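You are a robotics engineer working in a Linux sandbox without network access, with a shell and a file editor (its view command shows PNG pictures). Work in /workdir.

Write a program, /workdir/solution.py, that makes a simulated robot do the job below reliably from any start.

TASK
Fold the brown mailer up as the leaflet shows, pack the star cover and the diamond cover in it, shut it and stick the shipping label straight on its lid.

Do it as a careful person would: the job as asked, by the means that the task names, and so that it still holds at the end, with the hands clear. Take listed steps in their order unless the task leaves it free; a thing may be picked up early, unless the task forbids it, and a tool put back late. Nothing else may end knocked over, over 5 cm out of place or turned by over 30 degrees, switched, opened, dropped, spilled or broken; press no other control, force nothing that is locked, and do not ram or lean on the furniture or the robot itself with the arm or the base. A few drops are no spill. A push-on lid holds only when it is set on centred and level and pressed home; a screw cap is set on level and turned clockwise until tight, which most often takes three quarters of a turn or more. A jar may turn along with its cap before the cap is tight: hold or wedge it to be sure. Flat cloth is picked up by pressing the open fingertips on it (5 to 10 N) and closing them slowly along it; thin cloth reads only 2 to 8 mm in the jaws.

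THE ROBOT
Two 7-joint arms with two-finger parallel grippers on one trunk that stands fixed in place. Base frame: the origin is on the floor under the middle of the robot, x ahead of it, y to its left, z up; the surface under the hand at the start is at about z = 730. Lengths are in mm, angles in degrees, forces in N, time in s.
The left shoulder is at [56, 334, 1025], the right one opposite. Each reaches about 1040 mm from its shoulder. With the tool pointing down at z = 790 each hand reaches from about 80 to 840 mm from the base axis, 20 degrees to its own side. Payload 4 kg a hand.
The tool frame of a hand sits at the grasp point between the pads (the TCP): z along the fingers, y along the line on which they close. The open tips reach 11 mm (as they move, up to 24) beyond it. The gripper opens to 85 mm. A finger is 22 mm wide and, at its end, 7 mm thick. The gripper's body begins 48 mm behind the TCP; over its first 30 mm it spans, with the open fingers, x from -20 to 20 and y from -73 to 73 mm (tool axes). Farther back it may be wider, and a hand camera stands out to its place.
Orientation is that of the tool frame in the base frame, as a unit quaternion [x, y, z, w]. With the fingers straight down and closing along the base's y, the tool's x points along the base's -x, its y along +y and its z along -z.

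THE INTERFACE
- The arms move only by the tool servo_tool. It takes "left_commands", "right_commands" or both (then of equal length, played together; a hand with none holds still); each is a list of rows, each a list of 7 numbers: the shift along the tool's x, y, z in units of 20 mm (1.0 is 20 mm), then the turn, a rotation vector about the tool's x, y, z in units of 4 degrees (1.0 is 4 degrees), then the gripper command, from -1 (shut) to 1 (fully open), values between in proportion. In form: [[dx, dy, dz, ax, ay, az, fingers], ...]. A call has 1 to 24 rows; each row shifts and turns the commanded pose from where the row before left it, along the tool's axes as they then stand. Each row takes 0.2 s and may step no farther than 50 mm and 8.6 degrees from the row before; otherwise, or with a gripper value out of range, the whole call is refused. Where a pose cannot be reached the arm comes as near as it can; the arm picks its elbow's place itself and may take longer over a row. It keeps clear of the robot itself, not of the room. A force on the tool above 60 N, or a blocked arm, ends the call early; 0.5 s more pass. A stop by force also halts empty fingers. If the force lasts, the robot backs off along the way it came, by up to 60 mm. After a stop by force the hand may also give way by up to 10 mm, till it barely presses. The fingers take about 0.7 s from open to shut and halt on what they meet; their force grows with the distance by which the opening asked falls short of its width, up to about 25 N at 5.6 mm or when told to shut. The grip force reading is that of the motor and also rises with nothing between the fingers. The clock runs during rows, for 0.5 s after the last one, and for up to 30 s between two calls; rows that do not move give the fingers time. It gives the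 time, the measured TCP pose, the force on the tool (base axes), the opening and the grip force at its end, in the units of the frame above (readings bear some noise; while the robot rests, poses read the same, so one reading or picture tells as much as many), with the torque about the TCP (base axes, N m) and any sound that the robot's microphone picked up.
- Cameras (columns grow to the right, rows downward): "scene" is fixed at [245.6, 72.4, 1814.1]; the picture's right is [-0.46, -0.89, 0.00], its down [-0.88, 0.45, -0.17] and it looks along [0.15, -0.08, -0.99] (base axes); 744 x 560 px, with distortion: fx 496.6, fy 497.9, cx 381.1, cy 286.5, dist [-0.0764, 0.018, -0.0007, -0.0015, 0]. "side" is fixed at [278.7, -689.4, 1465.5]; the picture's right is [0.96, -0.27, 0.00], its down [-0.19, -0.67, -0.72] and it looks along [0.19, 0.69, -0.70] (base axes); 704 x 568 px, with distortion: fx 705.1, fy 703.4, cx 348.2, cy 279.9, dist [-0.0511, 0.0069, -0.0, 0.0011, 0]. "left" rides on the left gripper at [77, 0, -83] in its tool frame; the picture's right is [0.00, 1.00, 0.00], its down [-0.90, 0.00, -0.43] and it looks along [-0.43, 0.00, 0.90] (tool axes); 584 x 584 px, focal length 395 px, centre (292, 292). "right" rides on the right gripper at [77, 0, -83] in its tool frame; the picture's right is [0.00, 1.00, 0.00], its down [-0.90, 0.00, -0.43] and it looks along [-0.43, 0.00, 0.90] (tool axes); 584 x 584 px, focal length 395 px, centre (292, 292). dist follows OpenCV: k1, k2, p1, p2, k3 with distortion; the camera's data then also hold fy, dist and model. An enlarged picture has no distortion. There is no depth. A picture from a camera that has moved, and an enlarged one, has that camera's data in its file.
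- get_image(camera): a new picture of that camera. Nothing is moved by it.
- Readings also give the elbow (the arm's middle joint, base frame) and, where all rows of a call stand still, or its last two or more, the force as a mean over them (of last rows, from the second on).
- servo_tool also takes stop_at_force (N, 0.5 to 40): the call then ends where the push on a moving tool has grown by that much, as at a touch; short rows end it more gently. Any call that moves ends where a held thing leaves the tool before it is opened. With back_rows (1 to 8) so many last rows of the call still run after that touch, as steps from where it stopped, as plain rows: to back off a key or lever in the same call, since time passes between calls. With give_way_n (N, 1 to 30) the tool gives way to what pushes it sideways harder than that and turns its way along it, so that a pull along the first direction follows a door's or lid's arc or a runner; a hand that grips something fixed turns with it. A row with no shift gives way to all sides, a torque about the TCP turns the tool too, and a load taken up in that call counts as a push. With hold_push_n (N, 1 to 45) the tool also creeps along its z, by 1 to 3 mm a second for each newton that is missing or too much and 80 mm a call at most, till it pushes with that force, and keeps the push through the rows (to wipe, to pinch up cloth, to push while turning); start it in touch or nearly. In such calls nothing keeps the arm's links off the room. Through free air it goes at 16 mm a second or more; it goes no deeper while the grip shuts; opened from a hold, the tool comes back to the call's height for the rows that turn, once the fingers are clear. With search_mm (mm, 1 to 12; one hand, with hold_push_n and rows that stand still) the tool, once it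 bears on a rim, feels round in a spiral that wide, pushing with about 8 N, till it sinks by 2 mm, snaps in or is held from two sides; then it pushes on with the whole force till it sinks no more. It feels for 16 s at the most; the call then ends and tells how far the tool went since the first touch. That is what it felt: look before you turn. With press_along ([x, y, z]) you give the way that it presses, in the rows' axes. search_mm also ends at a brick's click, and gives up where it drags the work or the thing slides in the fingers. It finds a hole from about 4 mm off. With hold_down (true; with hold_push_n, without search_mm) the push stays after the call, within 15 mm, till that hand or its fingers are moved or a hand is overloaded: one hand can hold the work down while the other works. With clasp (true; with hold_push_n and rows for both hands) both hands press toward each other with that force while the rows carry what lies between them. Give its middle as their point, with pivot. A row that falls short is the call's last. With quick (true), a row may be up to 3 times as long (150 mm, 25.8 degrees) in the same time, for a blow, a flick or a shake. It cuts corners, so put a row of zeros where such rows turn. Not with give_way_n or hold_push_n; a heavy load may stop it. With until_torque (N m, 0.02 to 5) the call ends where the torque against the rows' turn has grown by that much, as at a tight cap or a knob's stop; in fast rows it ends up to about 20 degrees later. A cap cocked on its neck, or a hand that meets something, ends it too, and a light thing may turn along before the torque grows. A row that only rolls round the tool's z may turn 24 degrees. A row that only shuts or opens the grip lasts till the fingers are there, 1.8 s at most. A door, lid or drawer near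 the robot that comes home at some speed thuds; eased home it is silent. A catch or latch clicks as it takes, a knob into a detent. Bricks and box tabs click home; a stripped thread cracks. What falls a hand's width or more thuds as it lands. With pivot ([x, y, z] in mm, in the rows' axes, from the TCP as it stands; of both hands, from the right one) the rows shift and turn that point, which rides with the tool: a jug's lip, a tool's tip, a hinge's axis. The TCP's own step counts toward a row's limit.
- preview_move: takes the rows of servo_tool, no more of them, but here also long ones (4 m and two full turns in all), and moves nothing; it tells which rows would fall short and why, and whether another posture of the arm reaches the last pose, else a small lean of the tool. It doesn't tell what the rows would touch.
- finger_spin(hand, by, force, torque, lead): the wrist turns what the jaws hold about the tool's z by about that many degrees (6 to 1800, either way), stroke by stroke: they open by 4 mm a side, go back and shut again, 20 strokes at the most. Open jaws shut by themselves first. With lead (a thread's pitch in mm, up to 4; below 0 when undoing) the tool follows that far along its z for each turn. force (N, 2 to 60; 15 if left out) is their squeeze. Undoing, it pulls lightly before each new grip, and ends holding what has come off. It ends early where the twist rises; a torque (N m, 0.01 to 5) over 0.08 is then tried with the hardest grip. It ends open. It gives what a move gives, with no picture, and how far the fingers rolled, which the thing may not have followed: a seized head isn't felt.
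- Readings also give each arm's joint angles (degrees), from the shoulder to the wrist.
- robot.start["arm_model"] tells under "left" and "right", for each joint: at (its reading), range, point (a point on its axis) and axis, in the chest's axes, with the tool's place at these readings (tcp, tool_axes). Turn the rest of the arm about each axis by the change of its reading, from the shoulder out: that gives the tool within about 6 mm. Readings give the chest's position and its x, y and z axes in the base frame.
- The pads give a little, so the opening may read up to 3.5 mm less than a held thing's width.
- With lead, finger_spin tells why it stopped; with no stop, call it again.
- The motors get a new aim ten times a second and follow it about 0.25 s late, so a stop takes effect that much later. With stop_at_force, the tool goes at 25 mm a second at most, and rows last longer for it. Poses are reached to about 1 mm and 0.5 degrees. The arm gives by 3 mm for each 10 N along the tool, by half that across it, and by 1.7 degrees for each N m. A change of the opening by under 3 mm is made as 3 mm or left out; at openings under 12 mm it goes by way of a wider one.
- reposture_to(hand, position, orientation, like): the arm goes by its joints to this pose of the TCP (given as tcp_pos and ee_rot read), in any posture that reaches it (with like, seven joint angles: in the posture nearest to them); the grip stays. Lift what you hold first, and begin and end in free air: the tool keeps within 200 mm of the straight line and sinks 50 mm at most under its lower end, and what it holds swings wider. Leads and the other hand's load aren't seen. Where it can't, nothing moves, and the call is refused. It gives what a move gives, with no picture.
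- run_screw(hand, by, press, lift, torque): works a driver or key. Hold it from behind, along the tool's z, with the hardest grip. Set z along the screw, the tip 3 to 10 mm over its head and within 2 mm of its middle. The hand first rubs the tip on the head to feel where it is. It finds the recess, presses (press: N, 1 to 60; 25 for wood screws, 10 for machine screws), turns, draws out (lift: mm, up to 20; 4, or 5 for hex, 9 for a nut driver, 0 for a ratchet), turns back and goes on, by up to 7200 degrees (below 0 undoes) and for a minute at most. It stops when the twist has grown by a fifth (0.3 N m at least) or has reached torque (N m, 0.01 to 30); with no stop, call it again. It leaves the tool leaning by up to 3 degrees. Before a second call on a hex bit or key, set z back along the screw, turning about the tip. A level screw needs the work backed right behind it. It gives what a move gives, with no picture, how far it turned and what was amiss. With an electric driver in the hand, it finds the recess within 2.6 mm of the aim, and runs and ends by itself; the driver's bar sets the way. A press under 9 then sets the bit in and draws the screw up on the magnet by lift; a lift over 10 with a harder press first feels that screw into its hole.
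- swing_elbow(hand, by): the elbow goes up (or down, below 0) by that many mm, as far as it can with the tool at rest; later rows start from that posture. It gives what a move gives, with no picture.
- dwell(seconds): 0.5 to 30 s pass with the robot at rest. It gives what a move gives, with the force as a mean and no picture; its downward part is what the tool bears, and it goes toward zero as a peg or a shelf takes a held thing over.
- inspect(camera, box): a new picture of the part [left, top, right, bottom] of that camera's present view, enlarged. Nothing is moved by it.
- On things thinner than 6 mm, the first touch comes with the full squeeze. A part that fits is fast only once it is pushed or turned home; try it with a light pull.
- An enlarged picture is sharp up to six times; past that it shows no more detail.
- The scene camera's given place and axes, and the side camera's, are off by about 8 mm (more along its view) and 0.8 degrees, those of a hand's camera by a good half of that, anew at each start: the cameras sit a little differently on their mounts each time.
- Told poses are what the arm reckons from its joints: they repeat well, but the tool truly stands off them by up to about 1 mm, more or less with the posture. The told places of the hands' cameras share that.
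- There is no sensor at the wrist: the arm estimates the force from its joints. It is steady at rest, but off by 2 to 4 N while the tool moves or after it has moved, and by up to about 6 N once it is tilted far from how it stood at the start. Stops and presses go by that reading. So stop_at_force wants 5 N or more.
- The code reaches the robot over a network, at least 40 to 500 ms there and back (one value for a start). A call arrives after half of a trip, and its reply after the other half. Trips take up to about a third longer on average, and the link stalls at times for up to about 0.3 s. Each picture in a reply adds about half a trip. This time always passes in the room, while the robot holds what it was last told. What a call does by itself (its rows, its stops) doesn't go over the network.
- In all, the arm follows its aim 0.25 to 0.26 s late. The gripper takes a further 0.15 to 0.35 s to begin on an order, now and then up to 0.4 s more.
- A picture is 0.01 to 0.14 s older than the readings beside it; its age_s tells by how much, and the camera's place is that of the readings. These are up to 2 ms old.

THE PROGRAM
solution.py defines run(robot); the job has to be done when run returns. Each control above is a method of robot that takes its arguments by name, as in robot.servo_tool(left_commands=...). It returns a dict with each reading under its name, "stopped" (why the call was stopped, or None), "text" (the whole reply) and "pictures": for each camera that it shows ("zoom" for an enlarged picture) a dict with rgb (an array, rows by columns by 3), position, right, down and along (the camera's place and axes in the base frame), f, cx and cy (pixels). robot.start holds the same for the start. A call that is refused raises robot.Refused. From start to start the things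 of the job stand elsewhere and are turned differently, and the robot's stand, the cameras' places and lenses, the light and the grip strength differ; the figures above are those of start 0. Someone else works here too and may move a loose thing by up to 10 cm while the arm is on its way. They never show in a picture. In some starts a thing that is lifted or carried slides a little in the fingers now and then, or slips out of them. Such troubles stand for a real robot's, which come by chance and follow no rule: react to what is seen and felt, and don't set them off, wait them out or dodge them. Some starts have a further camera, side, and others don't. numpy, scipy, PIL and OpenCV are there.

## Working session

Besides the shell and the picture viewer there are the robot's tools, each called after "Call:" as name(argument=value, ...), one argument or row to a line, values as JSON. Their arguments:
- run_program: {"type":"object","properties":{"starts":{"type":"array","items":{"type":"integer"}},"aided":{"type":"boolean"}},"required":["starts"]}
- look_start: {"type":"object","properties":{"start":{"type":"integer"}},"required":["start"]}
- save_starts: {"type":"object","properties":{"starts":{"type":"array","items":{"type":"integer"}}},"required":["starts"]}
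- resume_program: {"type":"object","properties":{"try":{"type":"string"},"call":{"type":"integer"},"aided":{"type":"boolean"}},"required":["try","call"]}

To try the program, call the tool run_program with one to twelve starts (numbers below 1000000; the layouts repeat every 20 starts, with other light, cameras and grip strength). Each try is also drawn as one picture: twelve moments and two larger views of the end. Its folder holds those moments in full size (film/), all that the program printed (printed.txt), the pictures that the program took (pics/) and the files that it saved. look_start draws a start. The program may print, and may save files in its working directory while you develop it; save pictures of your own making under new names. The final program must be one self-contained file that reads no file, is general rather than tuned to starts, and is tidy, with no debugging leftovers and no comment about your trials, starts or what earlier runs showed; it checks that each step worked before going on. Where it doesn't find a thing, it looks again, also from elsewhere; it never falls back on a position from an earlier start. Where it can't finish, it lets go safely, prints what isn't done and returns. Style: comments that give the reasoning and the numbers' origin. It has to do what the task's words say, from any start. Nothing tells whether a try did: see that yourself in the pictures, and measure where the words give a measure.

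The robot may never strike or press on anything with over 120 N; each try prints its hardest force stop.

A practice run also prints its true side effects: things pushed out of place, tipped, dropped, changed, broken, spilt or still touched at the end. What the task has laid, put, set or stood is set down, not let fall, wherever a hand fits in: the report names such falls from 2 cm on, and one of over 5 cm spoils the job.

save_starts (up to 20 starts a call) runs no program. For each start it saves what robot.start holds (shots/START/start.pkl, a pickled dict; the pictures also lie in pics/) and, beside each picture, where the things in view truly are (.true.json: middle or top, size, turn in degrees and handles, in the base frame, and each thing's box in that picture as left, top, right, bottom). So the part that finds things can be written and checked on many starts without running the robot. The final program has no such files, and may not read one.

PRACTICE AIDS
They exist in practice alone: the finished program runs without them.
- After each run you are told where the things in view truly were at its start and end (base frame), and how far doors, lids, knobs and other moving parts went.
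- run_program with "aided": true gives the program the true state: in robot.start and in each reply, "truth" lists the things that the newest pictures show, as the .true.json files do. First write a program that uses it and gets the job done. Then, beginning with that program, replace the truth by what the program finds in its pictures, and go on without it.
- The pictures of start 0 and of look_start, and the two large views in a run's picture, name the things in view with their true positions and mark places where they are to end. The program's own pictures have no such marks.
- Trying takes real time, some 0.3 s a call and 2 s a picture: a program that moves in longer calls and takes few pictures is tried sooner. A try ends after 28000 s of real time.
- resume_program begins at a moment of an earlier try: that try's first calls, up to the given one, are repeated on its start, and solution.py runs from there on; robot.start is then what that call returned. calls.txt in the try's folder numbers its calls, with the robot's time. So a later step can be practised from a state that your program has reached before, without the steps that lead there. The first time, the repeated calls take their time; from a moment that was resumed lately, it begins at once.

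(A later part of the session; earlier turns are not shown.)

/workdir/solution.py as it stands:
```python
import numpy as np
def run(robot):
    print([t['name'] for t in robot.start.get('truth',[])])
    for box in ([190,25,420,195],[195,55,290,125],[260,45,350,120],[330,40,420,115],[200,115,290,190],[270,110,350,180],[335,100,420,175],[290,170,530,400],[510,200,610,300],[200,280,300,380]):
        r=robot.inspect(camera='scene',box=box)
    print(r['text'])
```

Call:
run_program(
  starts=[3],
  aided=true,
)

```text
start 3: the program ran to its end; ended at 2 s after 10 calls; force stops 0; side effects: none; picture: runs/002_start3/film.png
truly, at the start (base frame, mm): brown mailer middle [447.0, -30.0, 740.0], turned -90.0 degrees; star cover middle [477.0, 260.0, 748.0], turned -90.0 degrees; brown mailer inside top [451.0, -30.0, 742.0], turned -90.0 degrees; diamond cover middle [477.0, 350.0, 748.0], turned -90.0 degrees; shipping label middle [471.0, -365.0, 814.0], turned -90.0 degrees; brown mailer right back ear middle [535.0, -155.0, 740.0], turned to 0.0 degrees (shut 90.0, open 0.0); brown mailer left inner wall middle [447.0, 174.0, 740.0], turned to 0.0 degrees (shut 90.0, open 0.0); brown mailer left wall top middle [447.0, 140.0, 740.0], turned to 0.0 degrees (shut 90.0, open 0.0); brown mailer right outer wall middle [447.0, -165.0, 740.0], turned to -0.0 degrees (shut 90.0, open 0.0); brown mailer left back ear middle [535.0, 95.0, 740.0], turned to 0.0 degrees (shut 90.0, open 0.0); brown mailer right lid wing middle [624.0, -145.0, 740.0], turned to 0.0 degrees (shut 90.0, open 0.0); brown mailer left outer wall middle [447.0, 105.0, 740.0], turned to -0.0 degrees (shut 90.0, open 0.0); brown mailer right wall top middle [447.0,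 -200.0, 740.0], turned to 0.0 degrees (shut 90.0, open 0.0); brown mailer back wall middle [536.0, -30.0, 740.0], turned to -0.0 degrees (shut 90.0, open 0.0); white work board middle [532.0, -30.0, 734.0], turned -90.0 degrees; brown mailer right inner wall middle [447.0, -234.0, 740.0], turned to 0.0 degrees (shut 90.0, open 0.0)
truly, at the end (base frame, mm): brown mailer middle [447.0, -30.0, 740.0], turned -90.0 degrees; star cover middle [477.0, 260.0, 748.0], turned -90.0 degrees; brown mailer inside top [451.0, -30.0, 742.0], turned -90.0 degrees; diamond cover middle [477.0, 350.0, 748.0], turned -90.0 degrees; shipping label middle [471.0, -365.0, 814.0], turned -90.0 degrees; brown mailer right back ear middle [535.0, -155.0, 740.0], turned to 0.0 degrees (shut 90.0, open 0.0); brown mailer left inner wall middle [447.0, 174.0, 740.0], turned to 0.0 degrees (shut 90.0, open 0.0); brown mailer left wall top middle [447.0, 140.0, 740.0], turned to 0.0 degrees (shut 90.0, open 0.0); brown mailer right outer wall middle [447.0, -165.0, 740.0], turned to -0.0 degrees (shut 90.0, open 0.0); brown mailer left back ear middle [535.0, 95.0, 740.0], turned to 0.0 degrees (shut 90.0, open 0.0); brown mailer right lid wing middle [624.0, -145.0, 740.0], turned to 0.0 degrees (shut 90.0, open 0.0); brown mailer left outer wall middle [447.0, 105.0, 740.0], turned to -0.0 degrees (shut 90.0, open 0.0); brown mailer right wall top middle [447.0, -200.0, 740.0], turned to 0.0 degrees (shut 90.0, open 0.0); brown mailer back wall middle [536.0, -30.0, 740.0], turned to -0.0 degrees (shut 90.0, open 0.0); white work board middle [532.0, -30.0, 734.0], turned -90.0 degrees; brown mailer right inner wall middle [447.0, -234.0, 740.0], turned to 0.0 degrees (shut 90.0, open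 0.0)
truly, parts that move: brown mailer right back ear turns from 90 (shut) to 0 (open) degrees: 0 at the start, 0 to 0 on the way, 0 at the end; brown mailer left inner wall turns from 90 (shut) to 0 (open) degrees: 0 at the start, 0 to 0 on the way, 0 at the end; brown mailer left wall top turns from 90 (shut) to 0 (open) degrees: 0 at the start, 0 to 0 on the way, 0 at the end; brown mailer right outer wall turns from 90 (shut) to 0 (open) degrees: -0 at the start, -0 to -0 on the way, -0 at the end; brown mailer left back ear turns from 90 (shut) to 0 (open) degrees: 0 at the start, 0 to 0 on the way, 0 at the end; brown mailer right lid wing turns from 90 (shut) to 0 (open) degrees: 0 at the start, 0 to 0 on the way, 0 at the end; brown mailer left outer wall turns from 90 (shut) to 0 (open) degrees: -0 at the start, -0 to -0 on the way, -0 at the end; brown mailer right wall top turns from 90 (shut) to 0 (open) degrees: 0 at the start, 0 to 0 on the way, 0 at the end
['brown mailer', 'star cover', 'brown mailer inside', 'diamond cover', 'shipping label', 'brown mailer right back ear', 'brown mailer left inner wall', 'brown mailer left wall top', 'brown mailer right outer wall', 'brown mailer left back ear', 'brown mailer right lid wing', 'brown mailer left outer wall', 'brown mailer right wall top', 'brown mailer back wall', 'white work board', 'brown mailer right inner wall']
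5.59 times; it has an f, cx and cy of its own
```

```bash
cd /workdir && ls -R runs | head -50; cat runs/002_start3/calls.txt; python3 -c "
from PIL import Image
import glob
fs=sorted(glob.glob('runs/002_start3/pics/*zoom*.png'))
for f in fs: print(f,Image.open(f).size)
"
```

```text
runs:
002_start3

runs/002_start3:
calls.txt
film
film.png
pics
printed.txt
solution.py

runs/002_start3/film:
00_0s.png
01_0s.png
02_0s.png
03_0s.png
04_0s.png
05_0s.png
06_2s.png
07_2s.png
08_2s.png
09_2s.png
10_2s.png
11_2s.png

runs/002_start3/pics:
000_left.json
000_left.png
000_right.json
000_right.png
000_scene.json
000_scene.png
000_side.json
000_side.png
001_zoom.json
001_zoom.png
002_zoom.json
002_zoom.png
003_zoom.json
003_zoom.png
004_zoom.json
004_zoom.png
005_zoom.json
005_zoom.png
006_zoom.json
006_zoom.png
007_zoom.json
007_zoom.png
008_zoom.json
008_zoom.png
1 0.1 s inspect
2 0.3 s inspect
3 0.5 s inspect
4 0.6 s inspect
5 0.8 s inspect
6 1.0 s inspect
7 1.1 s inspect
8 1.3 s inspect
9 1.5 s inspect
10 1.6 s inspect
runs/002_start3/pics/001_zoom.png (744, 564)
runs/002_start3/pics/002_zoom.png (744, 564)
runs/002_start3/pics/003_zoom.png (744, 564)
runs/002_start3/pics/004_zoom.png (744, 564)
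runs/002_start3/pics/005_zoom.png (744, 564)
runs/002_start3/pics/006_zoom.png (744, 564)
runs/002_start3/pics/007_zoom.png (744, 564)
runs/002_start3/pics/008_zoom.png (744, 564)
runs/002_start3/pics/009_zoom.png (744, 564)
runs/002_start3/pics/010_zoom.png (744, 564)
```

View /workdir/runs/002_start3/pics/001_zoom.png

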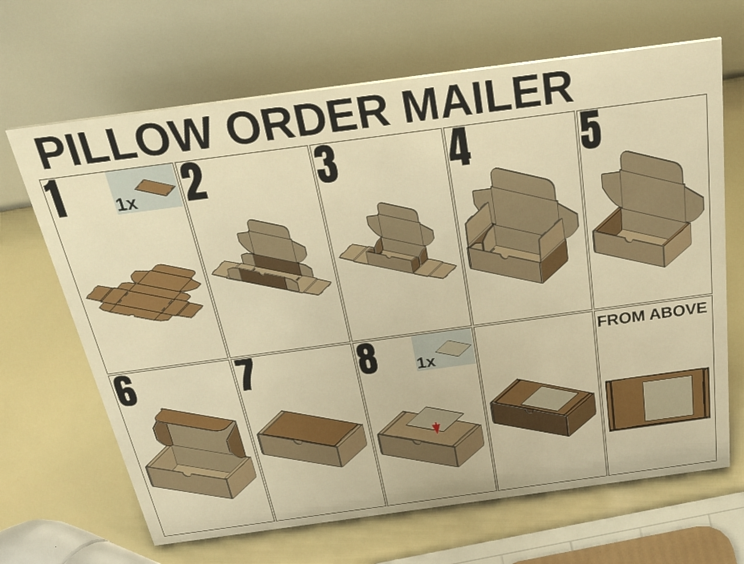

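```bash
cd /workdir && python3 -c "
from PIL import Image
M=Image.new('RGB',(744*3,564*2))
for i in range(6): M.paste(Image.open(f'runs/002_start3/pics/00{i+2}_zoom.png'),((i%3)*744,(i//3)*564))
M.save('/tmp/a.png')"
```

```text
(no output)
```

View /tmp/a.png

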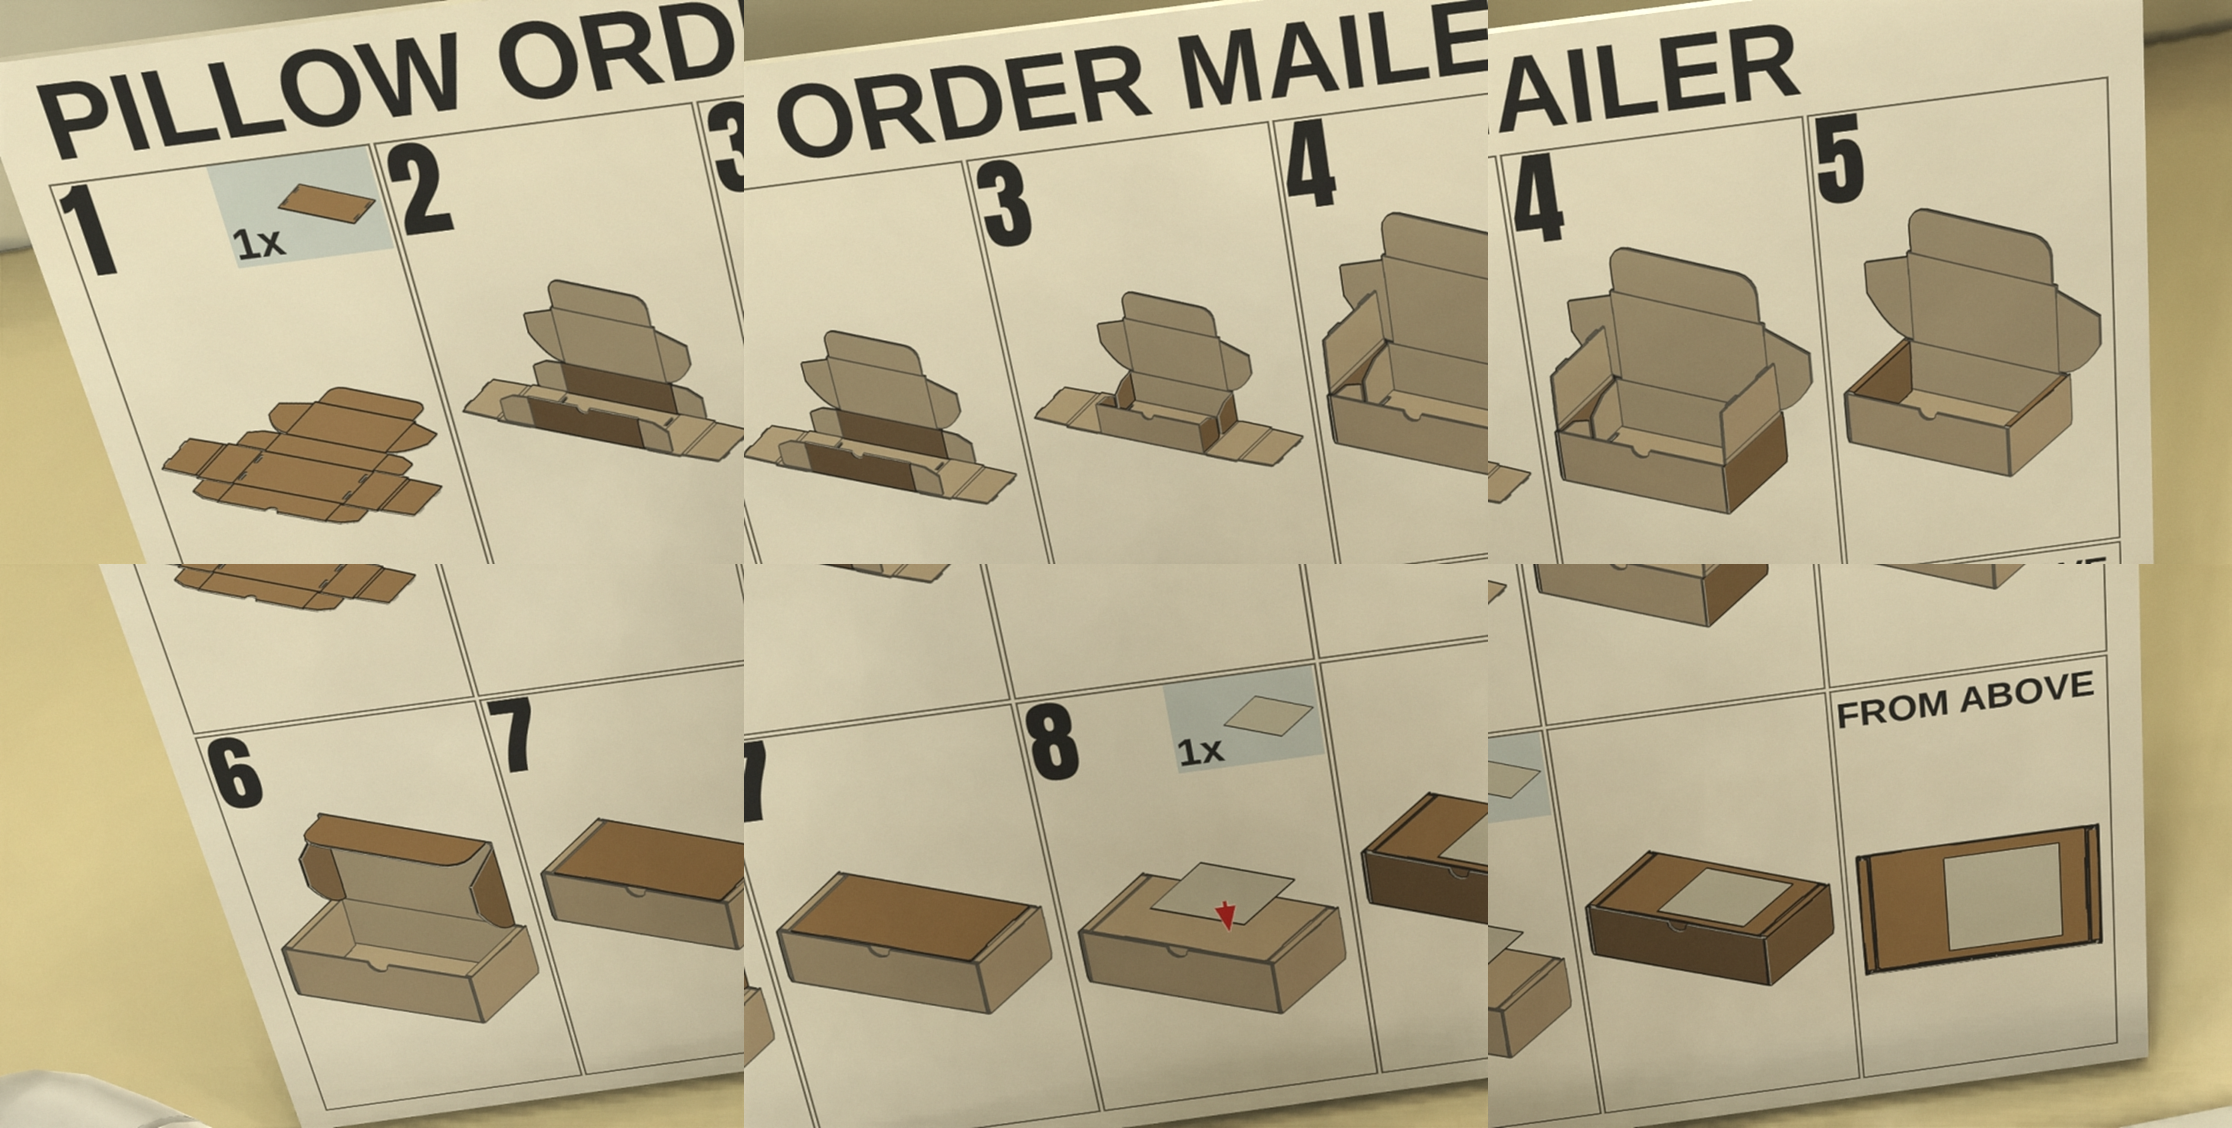

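```bash
cd /workdir && cat > /tmp/g.py <<'E'
import json,glob,numpy as np,collections
acc=collections.defaultdict(lambda: collections.defaultdict(list))
for s in range(20):
    th={}
    for f in glob.glob(f'shots/{s}/pics/*.true.json'):
        for t in json.load(open(f))['things']: th[t['name']]=t
    m=th['brown mailer']; c=np.array(m['centre']); a=np.radians(m['yaw'])
    R=np.array([[np.cos(a),-np.sin(a),0],[np.sin(a),np.cos(a),0],[0,0,1]])
    for n,t in th.items():
        if 'moves' in t:
            acc[n]['centre'].append(R.T@(np.array(t['centre'])-c))
            acc[n]['pivot'].append(R.T@(np.array(t['pivot'])-c))
            acc[n]['axis'].append(R.T@(np.array(t['axis'])))
            if 'handles' in t: acc[n]['h'].append(R.T@(np.array(t['handles'][0])-c))
            acc[n]['so'].append(t['shut_open'])
for n in sorted(acc):
    print(n,len(acc[n]['centre']),{k:np.round(np.mean(v,0),1).tolist() for k,v in acc[n].items()})
E
python3 /tmp/g.py; python3 -c "
from PIL import Image
M=Image.new('RGB',(744*3,564))
for i in range(3): M.paste(Image.open(f'runs/002_start3/pics/{i+8:03d}_zoom.png'),((i%3)*744,(i//3)*564))
M.save('/tmp/a.png')"
```

```text
brown mailer back wall 16 {'centre': [0.1, 89.1, 0.0], 'pivot': [-0.0, 57.4, 0.0], 'axis': [1.0, -0.0, 0.0], 'so': [90.0, 0.0]}
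brown mailer front wall 7 {'centre': [-0.0, -88.9, 0.0], 'pivot': [0.2, -57.4, 0.0], 'axis': [-1.0, -0.0, 0.0], 'so': [90.0, 0.0]}
brown mailer left back ear 9 {'centre': [-125.8, 87.7, 0.0], 'pivot': [-100.0, 89.7, 0.0], 'axis': [-0.0, 1.0, 0.0], 'h': [-145.8, 83.7, 0.0], 'so': [90.0, 0.0]}
brown mailer left front ear 3 {'centre': [-125.8, -87.7, 0.0], 'pivot': [-100.1, -89.6, 0.0], 'axis': [-0.0, 1.0, 0.0], 'h': [-145.8, -83.9, 0.0], 'so': [90.0, 0.0]}
brown mailer left inner wall 16 {'centre': [-204.1, 0.3, 0.0], 'pivot': [-173.1, 0.2, 0.0], 'axis': [0.0, 1.0, 0.0], 'h': [-227.5, 0.3, 0.0], 'so': [90.0, 0.0]}
brown mailer left lid wing 5 {'centre': [-115.6, 176.8, 0.0], 'pivot': [-91.9, 174.8, 0.0], 'axis': [-0.0, 1.0, 0.0], 'h': [-138.1, 188.4, 0.0], 'so': [90.0, 0.0]}
brown mailer left outer wall 9 {'centre': [-135.0, -0.1, 0.0], 'pivot': [-103.4, -0.0, 0.0], 'axis': [-0.0, 1.0, 0.0], 'so': [90.0, 0.0]}
brown mailer left wall top 14 {'centre': [-170.0, -0.0, 0.0], 'pivot': [-166.4, -0.0, 0.0], 'axis': [-0.0, 1.0, 0.0], 'so': [90.0, 0.0]}
brown mailer lid 8 {'centre': [0.1, 176.3, 0.0], 'pivot': [0.1, 120.4, 0.0], 'axis': [1.0, -0.0, 0.0], 'so': [90.0, 0.0]}
brown mailer right back ear 19 {'centre': [125.5, 87.5, 0.0], 'pivot': [100.0, 89.7, 0.0], 'axis': [-0.0, -1.0, 0.0], 'h': [145.4, 83.6, 0.0], 'so': [90.0, 0.0]}
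brown mailer right front ear 12 {'centre': [125.3, -87.9, 0.0], 'pivot': [99.8, -89.8, 0.0], 'axis': [-0.0, -1.0, 0.0], 'h': [145.3, -83.8, 0.0], 'so': [90.0, 0.0]}
brown mailer right inner wall 18 {'centre': [204.1, -0.2, 0.0], 'pivot': [173.1, -0.2, 0.0], 'axis': [-0.0, -1.0, 0.0], 'h': [227.3, -0.3, 0.0], 'so': [90.0, 0.0]}
brown mailer right lid wing 14 {'centre': [115.6, 176.8, 0.0], 'pivot': [92.2, 174.7, 0.0], 'axis': [-0.0, -1.0, 0.0], 'h': [138.2, 188.3, 0.0], 'so': [90.0, 0.0]}
brown mailer right outer wall 19 {'centre': [135.0, -0.1, 0.0], 'pivot': [103.2, -0.1, 0.0], 'axis': [-0.0, -1.0, 0.0], 'so': [90.0, 0.0]}
brown mailer right wall top 19 {'centre': [169.9, -0.2, 0.0], 'pivot': [166.2, -0.2, 0.0], 'axis': [-0.0, -1.0, 0.0], 'so': [90.0, 0.0]}
brown mailer tuck flap 4 {'centre': [0.2, 259.9, 0.0], 'pivot': [0.1, 231.9, 0.0], 'axis': [1.0, -0.0, 0.0], 'h': [-0.1, 280.0, 0.0], 'so': [90.0, 0.0]}
```

View /tmp/a.png

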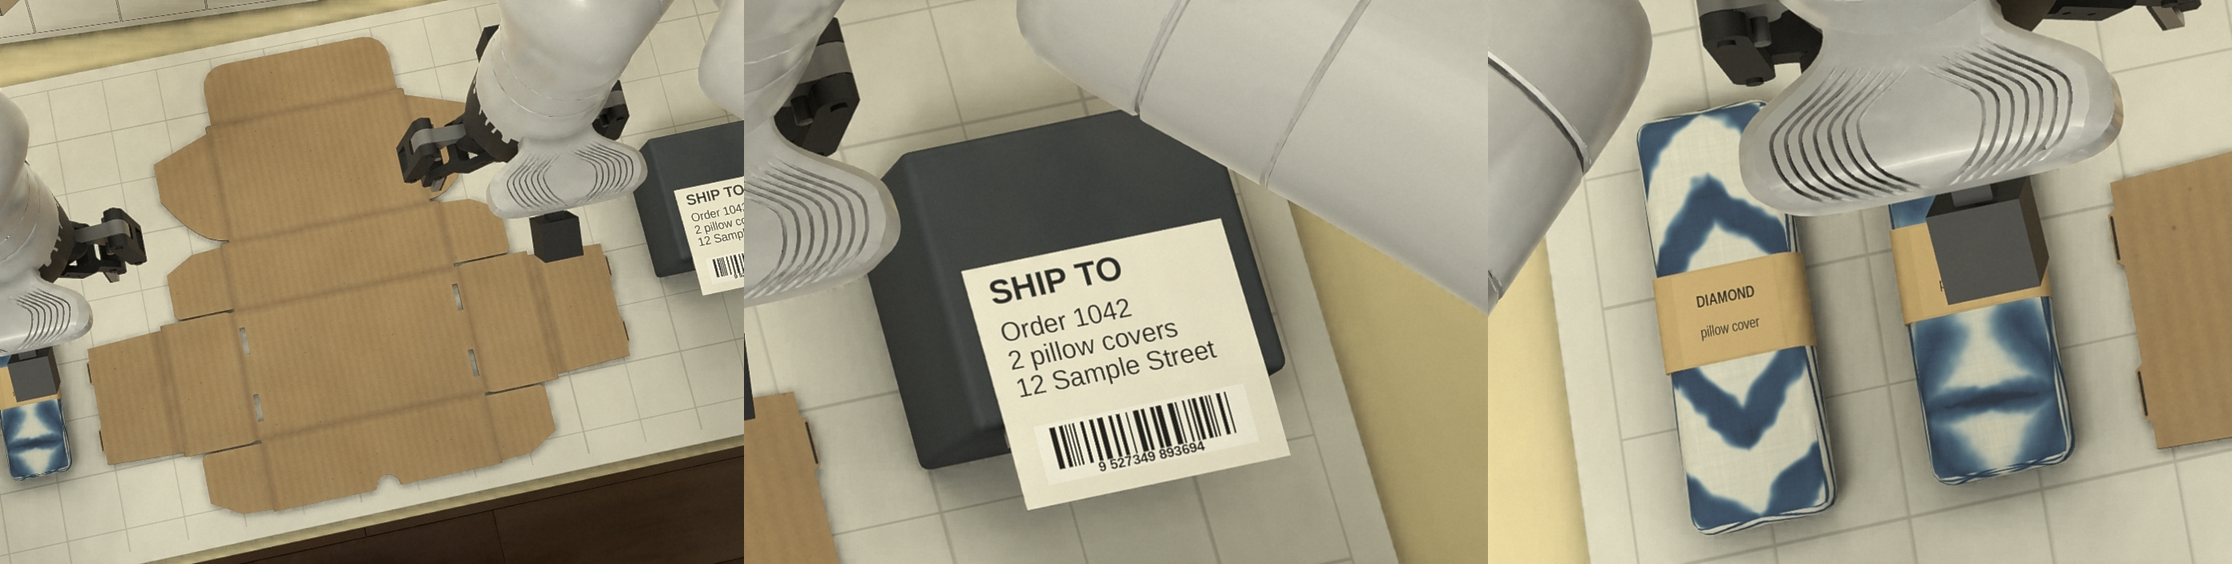

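View /workdir/runs/002_start3/film.png

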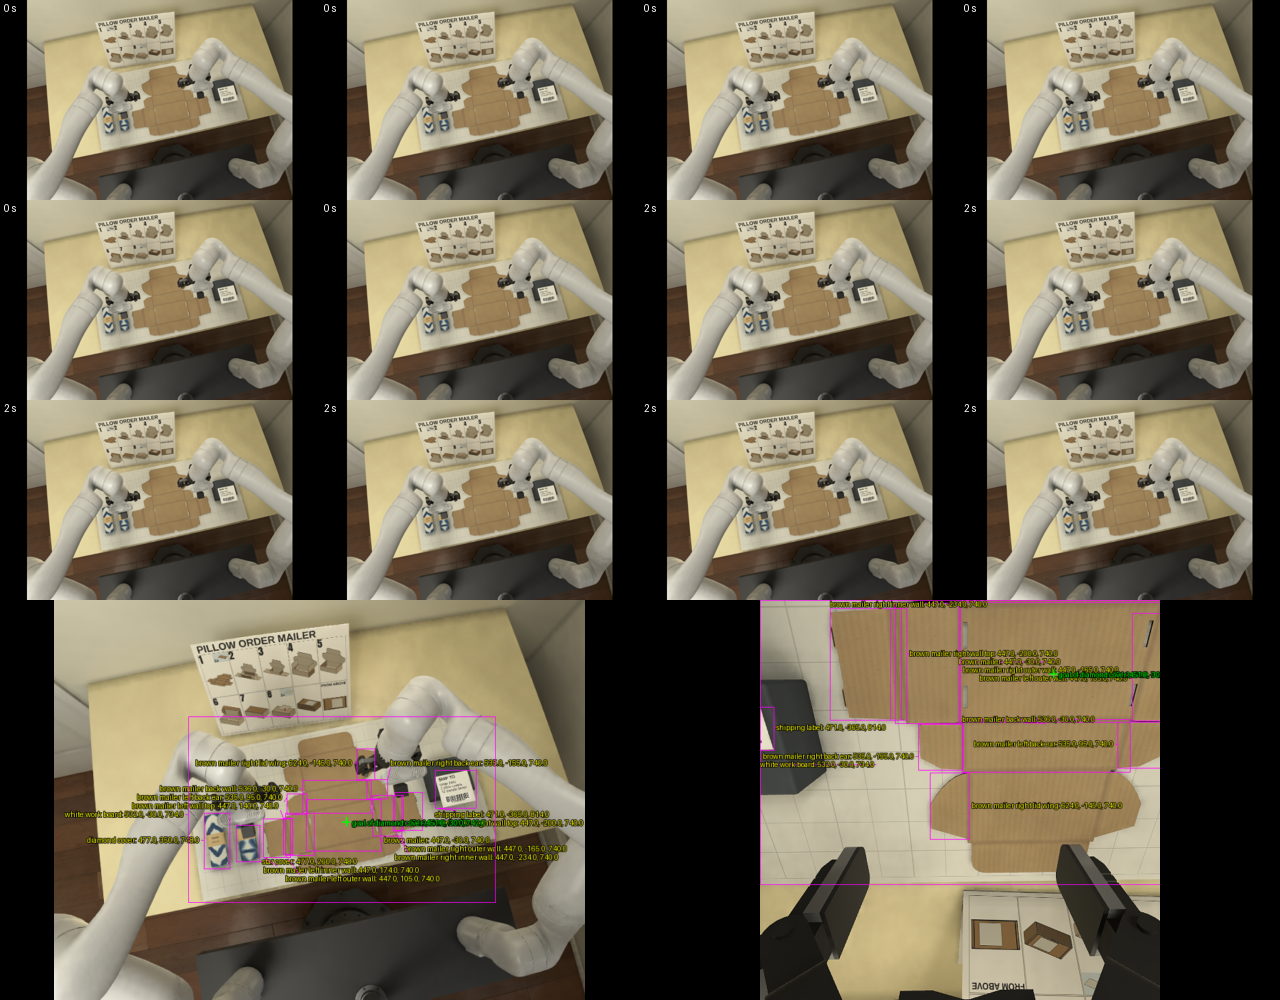

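```bash
mkdir -p /workdir/dev && cd /workdir/dev && cat > lib0.py <<'E'
import numpy as np, cv2, pickle, time
from scipy.spatial.transform import Rotation as Rot, Slerp
np.set_printoptions(precision=1,suppress=True,linewidth=200)
def unit(v):
    v=np.asarray(v,float); return v/np.linalg.norm(v)
def frame(z,x=None,y=None):
    z=unit(z)
    if x is not None:
        x=np.asarray(x,float); x=unit(x-z*(x@z)); y=np.cross(z,x)
    else:
        y=np.asarray(y,float); y=unit(y-z*(y@z)); x=np.cross(y,z)
    return np.column_stack([x,y,z])
def rot(axis,deg): return Rot.from_rotvec(unit(axis)*np.radians(deg)).as_matrix()
def tip_len(w):
    return 11+np.sqrt(57.5**2-(w/2-5.5)**2)-44
class Bot:
    def __init__(s,robot):
        s.r=robot; s.last=robot.start; s.grip={h:min(85,robot.start[h+'_gripper_width']) for h in('left','right')}
        for h in s.grip:
            if s.grip[h]<5: s.grip[h]=0
        s.th={}; s.note(robot.start); s.n=0
    def note(s,r):
        if 'left_tcp_pos' in r: s.last=r
        for t in r.get('truth',[]) or []:
            s.th[t['name'].replace('brown mailer ','')]=t
    def pose(s,h):
        return np.array(s.last[h+'_tcp_pos']),Rot.from_quat(s.last[h+'_ee_rot']).as_matrix()
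    def call(s,name,**k):
        r=getattr(s.r,name)(**k); s.n+=1; s.note(r); return r
    def rows(s,paths,step=40,turn=8):
        n=max(len(p) for p in paths.values())
        cur={h:s.pose(h) for h in paths}; out={h:[] for h in paths}
        for i in range(n):
            tg={h:paths[h][min(i,len(paths[h])-1)] for h in paths}
            k=1
            for h in paths:
                p,R=cur[h]
                k=max(k,int(np.ceil(np.linalg.norm(tg[h][0]-p)/step)),int(np.ceil(np.degrees(Rot.from_matrix(R.T@tg[h][1]).magnitude())/turn)))
            for h in paths:
                p,R=cur[h]; rv=Rot.from_matrix(R.T@tg[h][1]).as_rotvec()/k; d=(tg[h][0]-p)/k
                if len(tg[h])>2: s.grip[h]=tg[h][2]
                for j in range(k):
                    out[h].append([*map(float,R.T@d/20),*map(float,np.degrees(rv)/4),float(s.grip[h]/42.5-1)])
                    R=R@Rot.from_rotvec(rv).as_matrix()
                cur[h]=(np.array(tg[h][0],float),tg[h][1])
        return out
    def move(s,step=40,turn=8,left=None,right=None,**opt):
        paths={h:p for h,p in(('left',left),('right',right)) if p}
        rows=s.rows(paths,step,turn); n=len(next(iter(rows.values())))
        for i in range(0,n,24):
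            r=s.call('servo_tool',**{h+'_commands':v[i:i+24] for h,v in rows.items()},**opt)
            if r['stopped']: print('  stopped:',r['stopped']); break
        return r
    def still(s,h,n=3,grip=None,**opt):
        if grip is not None: s.grip[h]=grip
        return s.call('servo_tool',**{h+'_commands':[[0,0,0,0,0,0,s.grip[h]/42.5-1]]*n},**opt)
    def show(s,tag,hs=('left','right')):
        print(f'[{s.n}]',tag,*[f"{h[0]} p={np.array(s.last[h+'_tcp_pos'])} F={np.array(s.last[h+'_contact_force'])} w={s.last[h+'_gripper_width']}" for h in hs])
    def angles(s):
        m=s.th['brown mailer']
        print('    M',m['centre'],m['yaw'],m['tilt'],{n:t['now'] for n,t in s.th.items() if 'now' in t and abs(t['now'])>0.5})
    def zoom(s,cam,p,half):
        c=s.r.start['pictures'][cam] if cam in s.r.start.get('pictures',{}) else s.cams[cam]
        d=np.array(p)-c['position']; z=d@c['along']; u=c['cx']+c['f']*(d@c['right'])/z; v=c['cy']+c['f']*(d@c['down'])/z; k=c['f']*half/z
        H,W=c['rgb'].shape[:2]
        return s.call('inspect',camera=cam,box=[int(max(0,u-k*1.3)),int(max(0,v-k)),int(min(W,u+k*1.3)),int(min(H,v+k))])
E
cat > e1.py <<'E'
def run(robot):
    b=Bot(robot)
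    m=b.th['brown mailer']; C=np.array([*m['centre'][:2],739.]); A=rot([0,0,1],m['yaw'])
    P=lambda u,v,w: C+A@np.array([u,v,w],float)
    D=lambda u,v,w: A@np.array([u,v,w],float)
    tip=lambda p,R,g=0:(p-R[:,2]*tip_len(g),R,g)
    # left holds the floor, leaning to the left
    RL=frame(D(np.sin(.45),0,-np.cos(.45)),x=D(-1,0,0))
    RR=frame(D(0,0,-1),x=D(1,0,0))
    t=time.time()
    r=b.move(left=[tip(P(-70,10,60),RL)],right=[tip(P(70,-134,60),RR)])
    print(time.time()-t,r['text'],list(r),list(r['pictures']))
    r=b.move(right=[tip(P(70,-134,6),RR)]); b.show('above')
    r=b.move(right=[tip(P(70,-134,-6),RR)],step=1,stop_at_force=6); b.show('touch'); print(r['text'])
    b.still('right'); b.show('still')
    b.still('right'); b.show('still')
    r=b.call('servo_tool',right_commands=[[0,0,.1,0,0,0,-1]]+[[0,0,0,0,0,0,-1]]*2); b.show('2 more')
    r=b.call('servo_tool',right_commands=[[0,0,.1,0,0,0,-1]]+[[0,0,0,0,0,0,-1]]*2); b.show('2 more')
    for i in range(8):
        r=b.call('servo_tool',right_commands=[[0,0,-.05,0,0,0,-1]]+[[0,0,0,0,0,0,-1]]*2); b.show('1 less')
    b.move(left=[tip(P(-70,10,11),RL)]); b.show('l above')
    r=b.still('left',6,hold_push_n=20,hold_down=True,press_along=[float(x) for x in RL.T@[0,0,-1]]); b.show('hold'); print(r['text'])
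    b.zoom('side',P(0,0,60),200)
    b.move(right=[tip(P(70,-134,1),RR)]); b.show('low')
    b.move(right=[tip(P(70,-120,1),RR)],step=1,stop_at_force=6); b.show('edge'); b.angles()
    for a in (10,20,40,60,80,90):
        b.move(right=[tip(P(70,-57.5-7-62*np.cos(np.radians(a)),1+50*np.sin(np.radians(a))),RR)],step=3); b.show(f'arc {a}'); b.angles()
    b.zoom('side',P(0,0,60),200); b.angles()
    b.move(right=[tip(P(70,-140,60),RR)],step=10); b.show('off'); b.angles()
    b.call('get_image',camera='scene'); b.angles()
    b.call('dwell',seconds=10); b.angles()
    b.zoom('side',P(0,0,60),200); b.angles()
E
cat > mk.sh <<'E'
#!/bin/bash
cd /workdir/dev; cat "$@" > ../solution.py; python3 -m py_compile ../solution.py
E
chmod +x mk.sh; ./mk.sh lib0.py e1.py
```

```text
(no output)
```

Call:
run_program(
  starts=[3],
  aided=true,
)

```text
start 3: the program ran to its end; ended at 53 s after 31 calls; force stops 0; side effects: none; picture: runs/003_start3/film.png
truly, at the start (base frame, mm): brown mailer middle [447.0, -30.0, 740.0], turned -90.0 degrees; star cover middle [477.0, 260.0, 748.0], turned -90.0 degrees; brown mailer inside top [451.0, -30.0, 742.0], turned -90.0 degrees; diamond cover middle [477.0, 350.0, 748.0], turned -90.0 degrees; shipping label middle [471.0, -365.0, 814.0], turned -90.0 degrees; brown mailer right back ear middle [535.0, -155.0, 740.0], turned to 0.0 degrees (shut 90.0, open 0.0); brown mailer left inner wall middle [447.0, 174.0, 740.0], turned to 0.0 degrees (shut 90.0, open 0.0); brown mailer left wall top middle [447.0, 140.0, 740.0], turned to 0.0 degrees (shut 90.0, open 0.0); brown mailer right outer wall middle [447.0, -165.0, 740.0], turned to -0.0 degrees (shut 90.0, open 0.0); brown mailer left back ear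 middle [535.0, 95.0, 740.0], turned to 0.0 degrees (shut 90.0, open 0.0); brown mailer right lid wing middle [624.0, -145.0, 740.0], turned to 0.0 degrees (shut 90.0, open 0.0); brown mailer left outer wall middle [447.0, 105.0, 740.0], turned to -0.0 degrees (shut 90.0, open 0.0); brown mailer right wall top middle [447.0, -200.0, 740.0], turned to 0.0 degrees (shut 90.0, open 0.0); brown mailer back wall middle [536.0, -30.0, 740.0], turned to -0.0 degrees (shut 90.0, open 0.0); white work board middle [532.0, -30.0, 734.0], turned -90.0 degrees; brown mailer right inner wall middle [447.0, -234.0, 740.0], turned to 0.0 degrees (shut 90.0, open 0.0)
truly, at the end (base frame, mm): brown mailer middle [452.0, -29.0, 741.0], turned -90.0 degrees; star cover middle [477.0, 260.0, 748.0], turned -90.0 degrees; brown mailer inside top [456.0, -29.0, 742.0], turned -90.0 degrees; diamond cover middle [477.0, 350.0, 748.0], turned -90.0 degrees; shipping label middle [471.0, -365.0, 814.0], turned -90.0 degrees; brown mailer left outer wall middle [451.0, 106.0, 741.0], turned to 0.0 degrees (shut 90.0, open 0.0); brown mailer left wall top middle [451.0, 141.0, 741.0], turned to -0.0 degrees (shut 90.0, open 0.0); brown mailer left back ear middle [539.0, 97.0, 741.0], turned to 0.0 degrees (shut 90.0, open 0.0); brown mailer right front ear middle [365.0, -155.0, 740.0], turned to 0.0 degrees (shut 90.0, open 0.0); brown mailer front wall middle [363.0, -30.0, 740.0], turned to -0.0 degrees (shut 90.0, open 0.0); brown mailer left front ear middle [363.0, 96.0, 740.0], turned to 0.0 degrees (shut 90.0, open 0.0); brown mailer left inner wall middle [450.0, 175.0, 741.0], turned to -0.0 degrees (shut 90.0, open 0.0); white work board middle [532.0, -30.0, 734.0], turned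 -90.0 degrees; brown mailer back wall middle [541.0, -29.0, 740.0], turned to -0.0 degrees (shut 90.0, open 0.0); brown mailer right outer wall middle [453.0, -164.0, 741.0], turned to 0.0 degrees (shut 90.0, open 0.0); brown mailer left lid wing middle [628.0, 87.0, 740.0], turned to 0.0 degrees (shut 90.0, open 0.0)
truly, parts that move: brown mailer right back ear turns from 90 (shut) to 0 (open) degrees: 0 at the start, 0 to 0 on the way, 0 at the end; brown mailer left inner wall turns from 90 (shut) to 0 (open) degrees: 0 at the start, 0 to 0 on the way, -0 at the end; brown mailer left wall top turns from 90 (shut) to 0 (open) degrees: 0 at the start, 0 to 0 on the way, -0 at the end; brown mailer right outer wall turns from 90 (shut) to 0 (open) degrees: -0 at the start, -0 to -0 on the way, 0 at the end; brown mailer left back ear turns from 90 (shut) to 0 (open) degrees: 0 at the start, 0 to 0 on the way, 0 at the end; brown mailer right lid wing turns from 90 (shut) to 0 (open) degrees: 0 at the start, 0 to 0 on the way, 0 at the end; brown mailer left outer wall turns from 90 (shut) to 0 (open) degrees: -0 at the start, -0 to -0 on the way, 0 at the end; brown mailer right wall top turns from 90 (shut) to 0 (open) degrees: 0 at the start, 0 to 0 on the way, -0 at the end

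left_tcp_pos: [458.9, 59.4, 807.7]
left_ee_rot: [0.657, 0.724, -0.15, 0.149]
left_contact_force: [-4.1, -0.1, -1.3]
left_mean force: [-3.0, -0.61, -0.51]
left_still pressing with: 20
left_wrist_torque: [-0.33, -0.4, 0.52]
left_gripper_width: 0.0
left_gripper_force: 27.3
left_joint angles: [-17.0, 102.3, -114.5, 110.0, 94.8, 92.5, 175.4]
left_elbow: [449.8, 465.0, 941.0]
left hand out of reach, approached as far as the arm can: row 3 (row 3: joint 7 at its end (1 is at the shoulder); short by 0.0 mm and 0.0 degrees)
right_tcp_pos: [314.0, -99.5, 766.9]
right_ee_rot: [-0.706, 0.708, -0.001, -0.001]
right_contact_force: [-0.1, -0.1, -0.7]
right_mean force: [-0.02, -0.09, -0.56]
right_wrist_torque: [0.07, 0.23, 0.07]
right_gripper_width: 0.0
right_gripper_force: 27.6
right_joint angles: [2.9, 52.7, -59.6, 124.5, 68.3, 47.6, 161.4]
right_elbow: [391.0, -321.9, 1284.0]
left joints allow a turn about the tool's z of: [0.0, -350.0]
chest position: [0.0, 0.1, 1024.7]
chest axes: [[1.0, 0.0, 0.0], [0.0, 1.0, 0.0], [0.0, 0.0, 1.0]]
[19] low l p=[458.8  59.3 807.9] F=[-1.4 -0.8 -2.2] w=0.0 r p=[ 312.6 -100.2  764. ] F=[-0.2  0.4  0.2] w=0.0
[20] edge l p=[458.8  59.3 808. ] F=[-1.4 -0.9 -2.2] w=0.0 r p=[327.4 -99.8 765.5] F=[-2.5  0.4  2.9] w=0.0
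    M [452.0, -29.0, 740.0] -90.0 0 {}
[21] arc 10 l p=[458.9  59.3 807.9] F=[-1.4 -0.8 -2.2] w=0.0 r p=[321.9 -99.8 771.9] F=[1.1 1.6 0.3] w=0.0
    M [452.0, -29.0, 741.0] -90.0 0 {}
[22] arc 20 l p=[458.8  59.2 807.9] F=[-1.4 -0.8 -2.2] w=0.0 r p=[324.7 -99.5 781.6] F=[ 0.3  0.  -1.7] w=0.0
    M [452.0, -29.0, 741.0] -90.0 0 {}
[23] arc 40 l p=[458.9  59.3 807.9] F=[-1.4 -0.9 -2.2] w=0.0 r p=[ 335.  -100.1  796.5] F=[-1.3 -0.4 -1. ] w=0.0
    M [452.0, -29.0, 741.0] -90.0 0 {}
[24] arc 60 l p=[458.9  59.3 808. ] F=[-1.9 -0.5 -2.4] w=0.0 r p=[ 351.7 -101.   807.2] F=[-0.7  0.4 -1. ] w=0.0
    M [452.0, -29.0, 741.0] -90.0 0 {}
[25] arc 80 l p=[458.8  59.3 807.9] F=[-1.9 -0.6 -2.3] w=0.0 r p=[ 371.3 -100.3  813.4] F=[ 0.5  0.3 -0.3] w=0.0
    M [452.0, -29.0, 741.0] -90.0 0 {}
[26] arc 90 l p=[458.8  59.3 808. ] F=[-1.9 -0.5 -2.3] w=0.0 r p=[382.5 -99.3 814.6] F=[-1.   0.8  0.7] w=0.0
    M [452.0, -29.0, 741.0] -90.0 0 {}
    M [452.0, -29.0, 741.0] -90.0 0 {}
[28] off l p=[458.8  59.3 807.9] F=[-1.9 -0.6 -2.3] w=0.0 r p=[ 306.9 -100.5  822.8] F=[ 0.9 -0.8  0. ] w=0.0
    M [452.0, -29.0, 741.0] -90.0 0 {}
    M [452.0, -29.0, 741.0] -90.0 0 {}
    M [452.0, -29.0, 741.0] -90.0 0 {}
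    M [452.0, -29.0, 741.0] -90.0 0 {}
```

```bash
cd /workdir; grep -v -E "elbow|chest|gripper_force" runs/003_start3/printed.txt | head -56 | cut -c1-700; ls runs/003_start3/pics; head -20 runs/003_start3/calls.txt | tr '\n' ';'
```

```text
3.1426820755004883 time_s: 3.6
left_tcp_pos: [459.6, 58.6, 830.2]
left_ee_rot: [0.658, 0.723, -0.151, 0.15]
left_contact_force: [-2.6, 1.2, -0.9]
left_wrist_torque: [-0.39, -0.22, 0.21]
left_gripper_width: 0.0
left_joint angles: [-19.1, 94.3, -109.6, 109.1, 88.7, 85.4, 175.0]
left hand out of reach, approached as far as the arm can: row 12 (row 12: joint 7 at its end (1 is at the shoulder); short by 13.0 mm and 5.0 degrees)
right_tcp_pos: [312.9, -99.6, 822.5]
right_ee_rot: [-0.707, 0.708, -0.001, -0.001]
right_contact_force: [1.5, 0.5, 1.0]
right_wrist_torque: [0.17, 0.25, 0.18]
right_gripper_width: 0.0
right_joint angles: [-2.1, 47.3, -68.2, 122.3, 57.9, 53.7, 169.1]
left joints allow a turn about the tool's z of: [0.0, -360.0]
right joints allow a turn about the tool's z of: [360.0, -20.0]
[2] above l p=[459.7  58.7 830.3] F=[-2.5  1.3 -0.9] w=0.0 r p=[ 312.1 -101.   770.2] F=[0.  1.5 0.2] w=0.0
  stopped: stopped in row 10 (right hand): the force on the tool changed by as much as was asked; the commanded pose now lies on the row's line, as far along as the tool got
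[3] touch l p=[459.7  58.7 830.3] F=[-2.6  1.3 -0.9] w=0.0 r p=[314.5 -98.8 762.9] F=[-0.3 -0.3  0.7] w=0.0
time_s: 7.4
left_tcp_pos: [459.7, 58.7, 830.3]
left_ee_rot: [0.657, 0.723, -0.15, 0.15]
left_contact_force: [-2.6, 1.3, -0.9]
left_wrist_torque: [-0.37, -0.21, 0.21]
left_gripper_width: 0.0
left_joint angles: [-19.1, 94.3, -109.5, 109.0, 88.6, 85.3, 175.0]
right_tcp_pos: [314.5, -98.8, 762.9]
right_ee_rot: [-0.706, 0.708, -0.001, -0.001]
right_contact_force: [-0.3, -0.3, 0.7]
right_wrist_torque: [0.08, 0.13, 0.16]
right_gripper_width: 0.0
right_joint angles: [3.2, 53.2, -59.0, 124.5, 69.1, 47.3, 160.9]
right joints allow a turn about the tool's z of: [360.0, -20.0]
stopped in row 10 (right hand): the force on the tool changed by as much as was asked; the commanded pose now lies on the row's line, as far along as the tool got
[4] still l p=[459.7  58.7 830.3] F=[-2.6  1.3 -0.9] w=0.0 r p=[313.9 -99.2 763. ] F=[0.  0.  0.3] w=0.0
[5] still l p=[459.7  58.7 830.3] F=[-2.6  1.3 -0.9] w=0.0 r p=[313.8 -99.2 762.9] F=[ 0.  -0.1  0.4] w=0.0
[6] 2 more l p=[459.7  58.7 830.3] F=[-2.6  1.3 -0.9] w=0.0 r p=[313.9 -99.2 762.9] F=[-0.3 -0.9  5.5] w=0.0
[7] 2 more l p=[459.6  58.7 830.3] F=[-2.6  1.3 -0.9] w=0.0 r p=[313.9 -99.2 762.9] F=[-0.9 -1.8 10.9] w=0.0
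[8] 1 less l p=[459.6  58.7 830.3] F=[-2.6  1.3 -0.9] w=0.0 r p=[313.9 -99.2 762.9] F=[-0.6 -1.4  8.4] w=0.0
[9] 1 less l p=[459.6  58.7 830.3] F=[-2.6  1.3 -0.9] w=0.0 r p=[313.9 -99.2 762.9] F=[-0.3 -1.   5.6] w=0.0
[10] 1 less l p=[459.7  58.7 830.3] F=[-2.6  1.3 -0.9] w=0.0 r p=[313.9 -99.2 762.9] F=[-0.2 -0.6  3.2] w=0.0
[11] 1 less l p=[459.7  58.7 830.3] F=[-2.7  1.3 -0.9] w=0.0 r p=[313.9 -99.2 762.9] F=[ 0.1 -0.1  0.5] w=0.0
[12] 1 less l p=[459.7  58.7 830.3] F=[-2.6  1.3 -0.9] w=0.0 r p=[314.  -99.3 764. ] F=[ 0.3  0.2 -0.3] w=0.0
[13] 1 less l p=[459.7  58.7 830.3] F=[-2.7  1.3 -0.8] w=0.0 r p=[314.  -99.2 765. ] F=[ 0.4  0.4 -0.4] w=0.0
[14] 1 less l p=[459.7  58.7 830.3] F=[-2.6  1.3 -0.9] w=0.0 r p=[314.1 -99.1 765.9] F=[ 0.2  0.2 -0.7] w=0.0
[15] 1 less l p=[459.7  58.7 830.3] F=[-2.6  1.3 -0.9] w=0.0 r p=[314.  -99.4 767. ] F=[-0.1 -0.1 -0.7] w=0.0
[16] l above l p=[459.   57.5 823.3] F=[-2.1 -1.   0.4] w=0.0 r p=[314.  -99.4 766.9] F=[ 0.   0.  -0.5] w=0.0
[17] hold l p=[458.9  59.4 807.7] F=[-4.1 -0.1 -1.3] w=0.0 r p=[314.  -99.5 766.9] F=[-0.1 -0.1 -0.7] w=0.0
time_s: 24.3
left_tcp_pos: [458.9, 59.4, 807.7]
left_ee_rot: [0.657, 0.724, -0.15, 0.149]
left_contact_force: [-4.1, -0.1, -1.3]
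left_mean force: [-3.0, -0.61, -0.51]
left_still pressing with: 20
left_wrist_torque: [-0.33, -0.4, 0.52]
left_gripper_width: 0.0
000_left.json
000_left.png
000_right.json
000_right.png
000_scene.json
000_scene.png
000_side.json
000_side.png
021_zoom.json
021_zoom.png
033_zoom.json
033_zoom.png
036_scene.json
036_scene.png
039_zoom.json
039_zoom.png
1 3.6 s servo_tool;2 4.8 s servo_tool;3 7.4 s servo_tool;4 8.6 s servo_tool;5 9.8 s servo_tool;6 11.1 s servo_tool;7 12.3 s servo_tool;8 13.5 s servo_tool;9 14.7 s servo_tool;10 15.9 s servo_tool;11 17.1 s servo_tool;12 18.3 s servo_tool;13 19.5 s servo_tool;14 20.7 s servo_tool;15 22.0 s servo_tool;16 23.1 s servo_tool;17 24.3 s servo_tool;18 24.5 s inspect;19 25.6 s servo_tool;20 29.1 s servo_tool;
```

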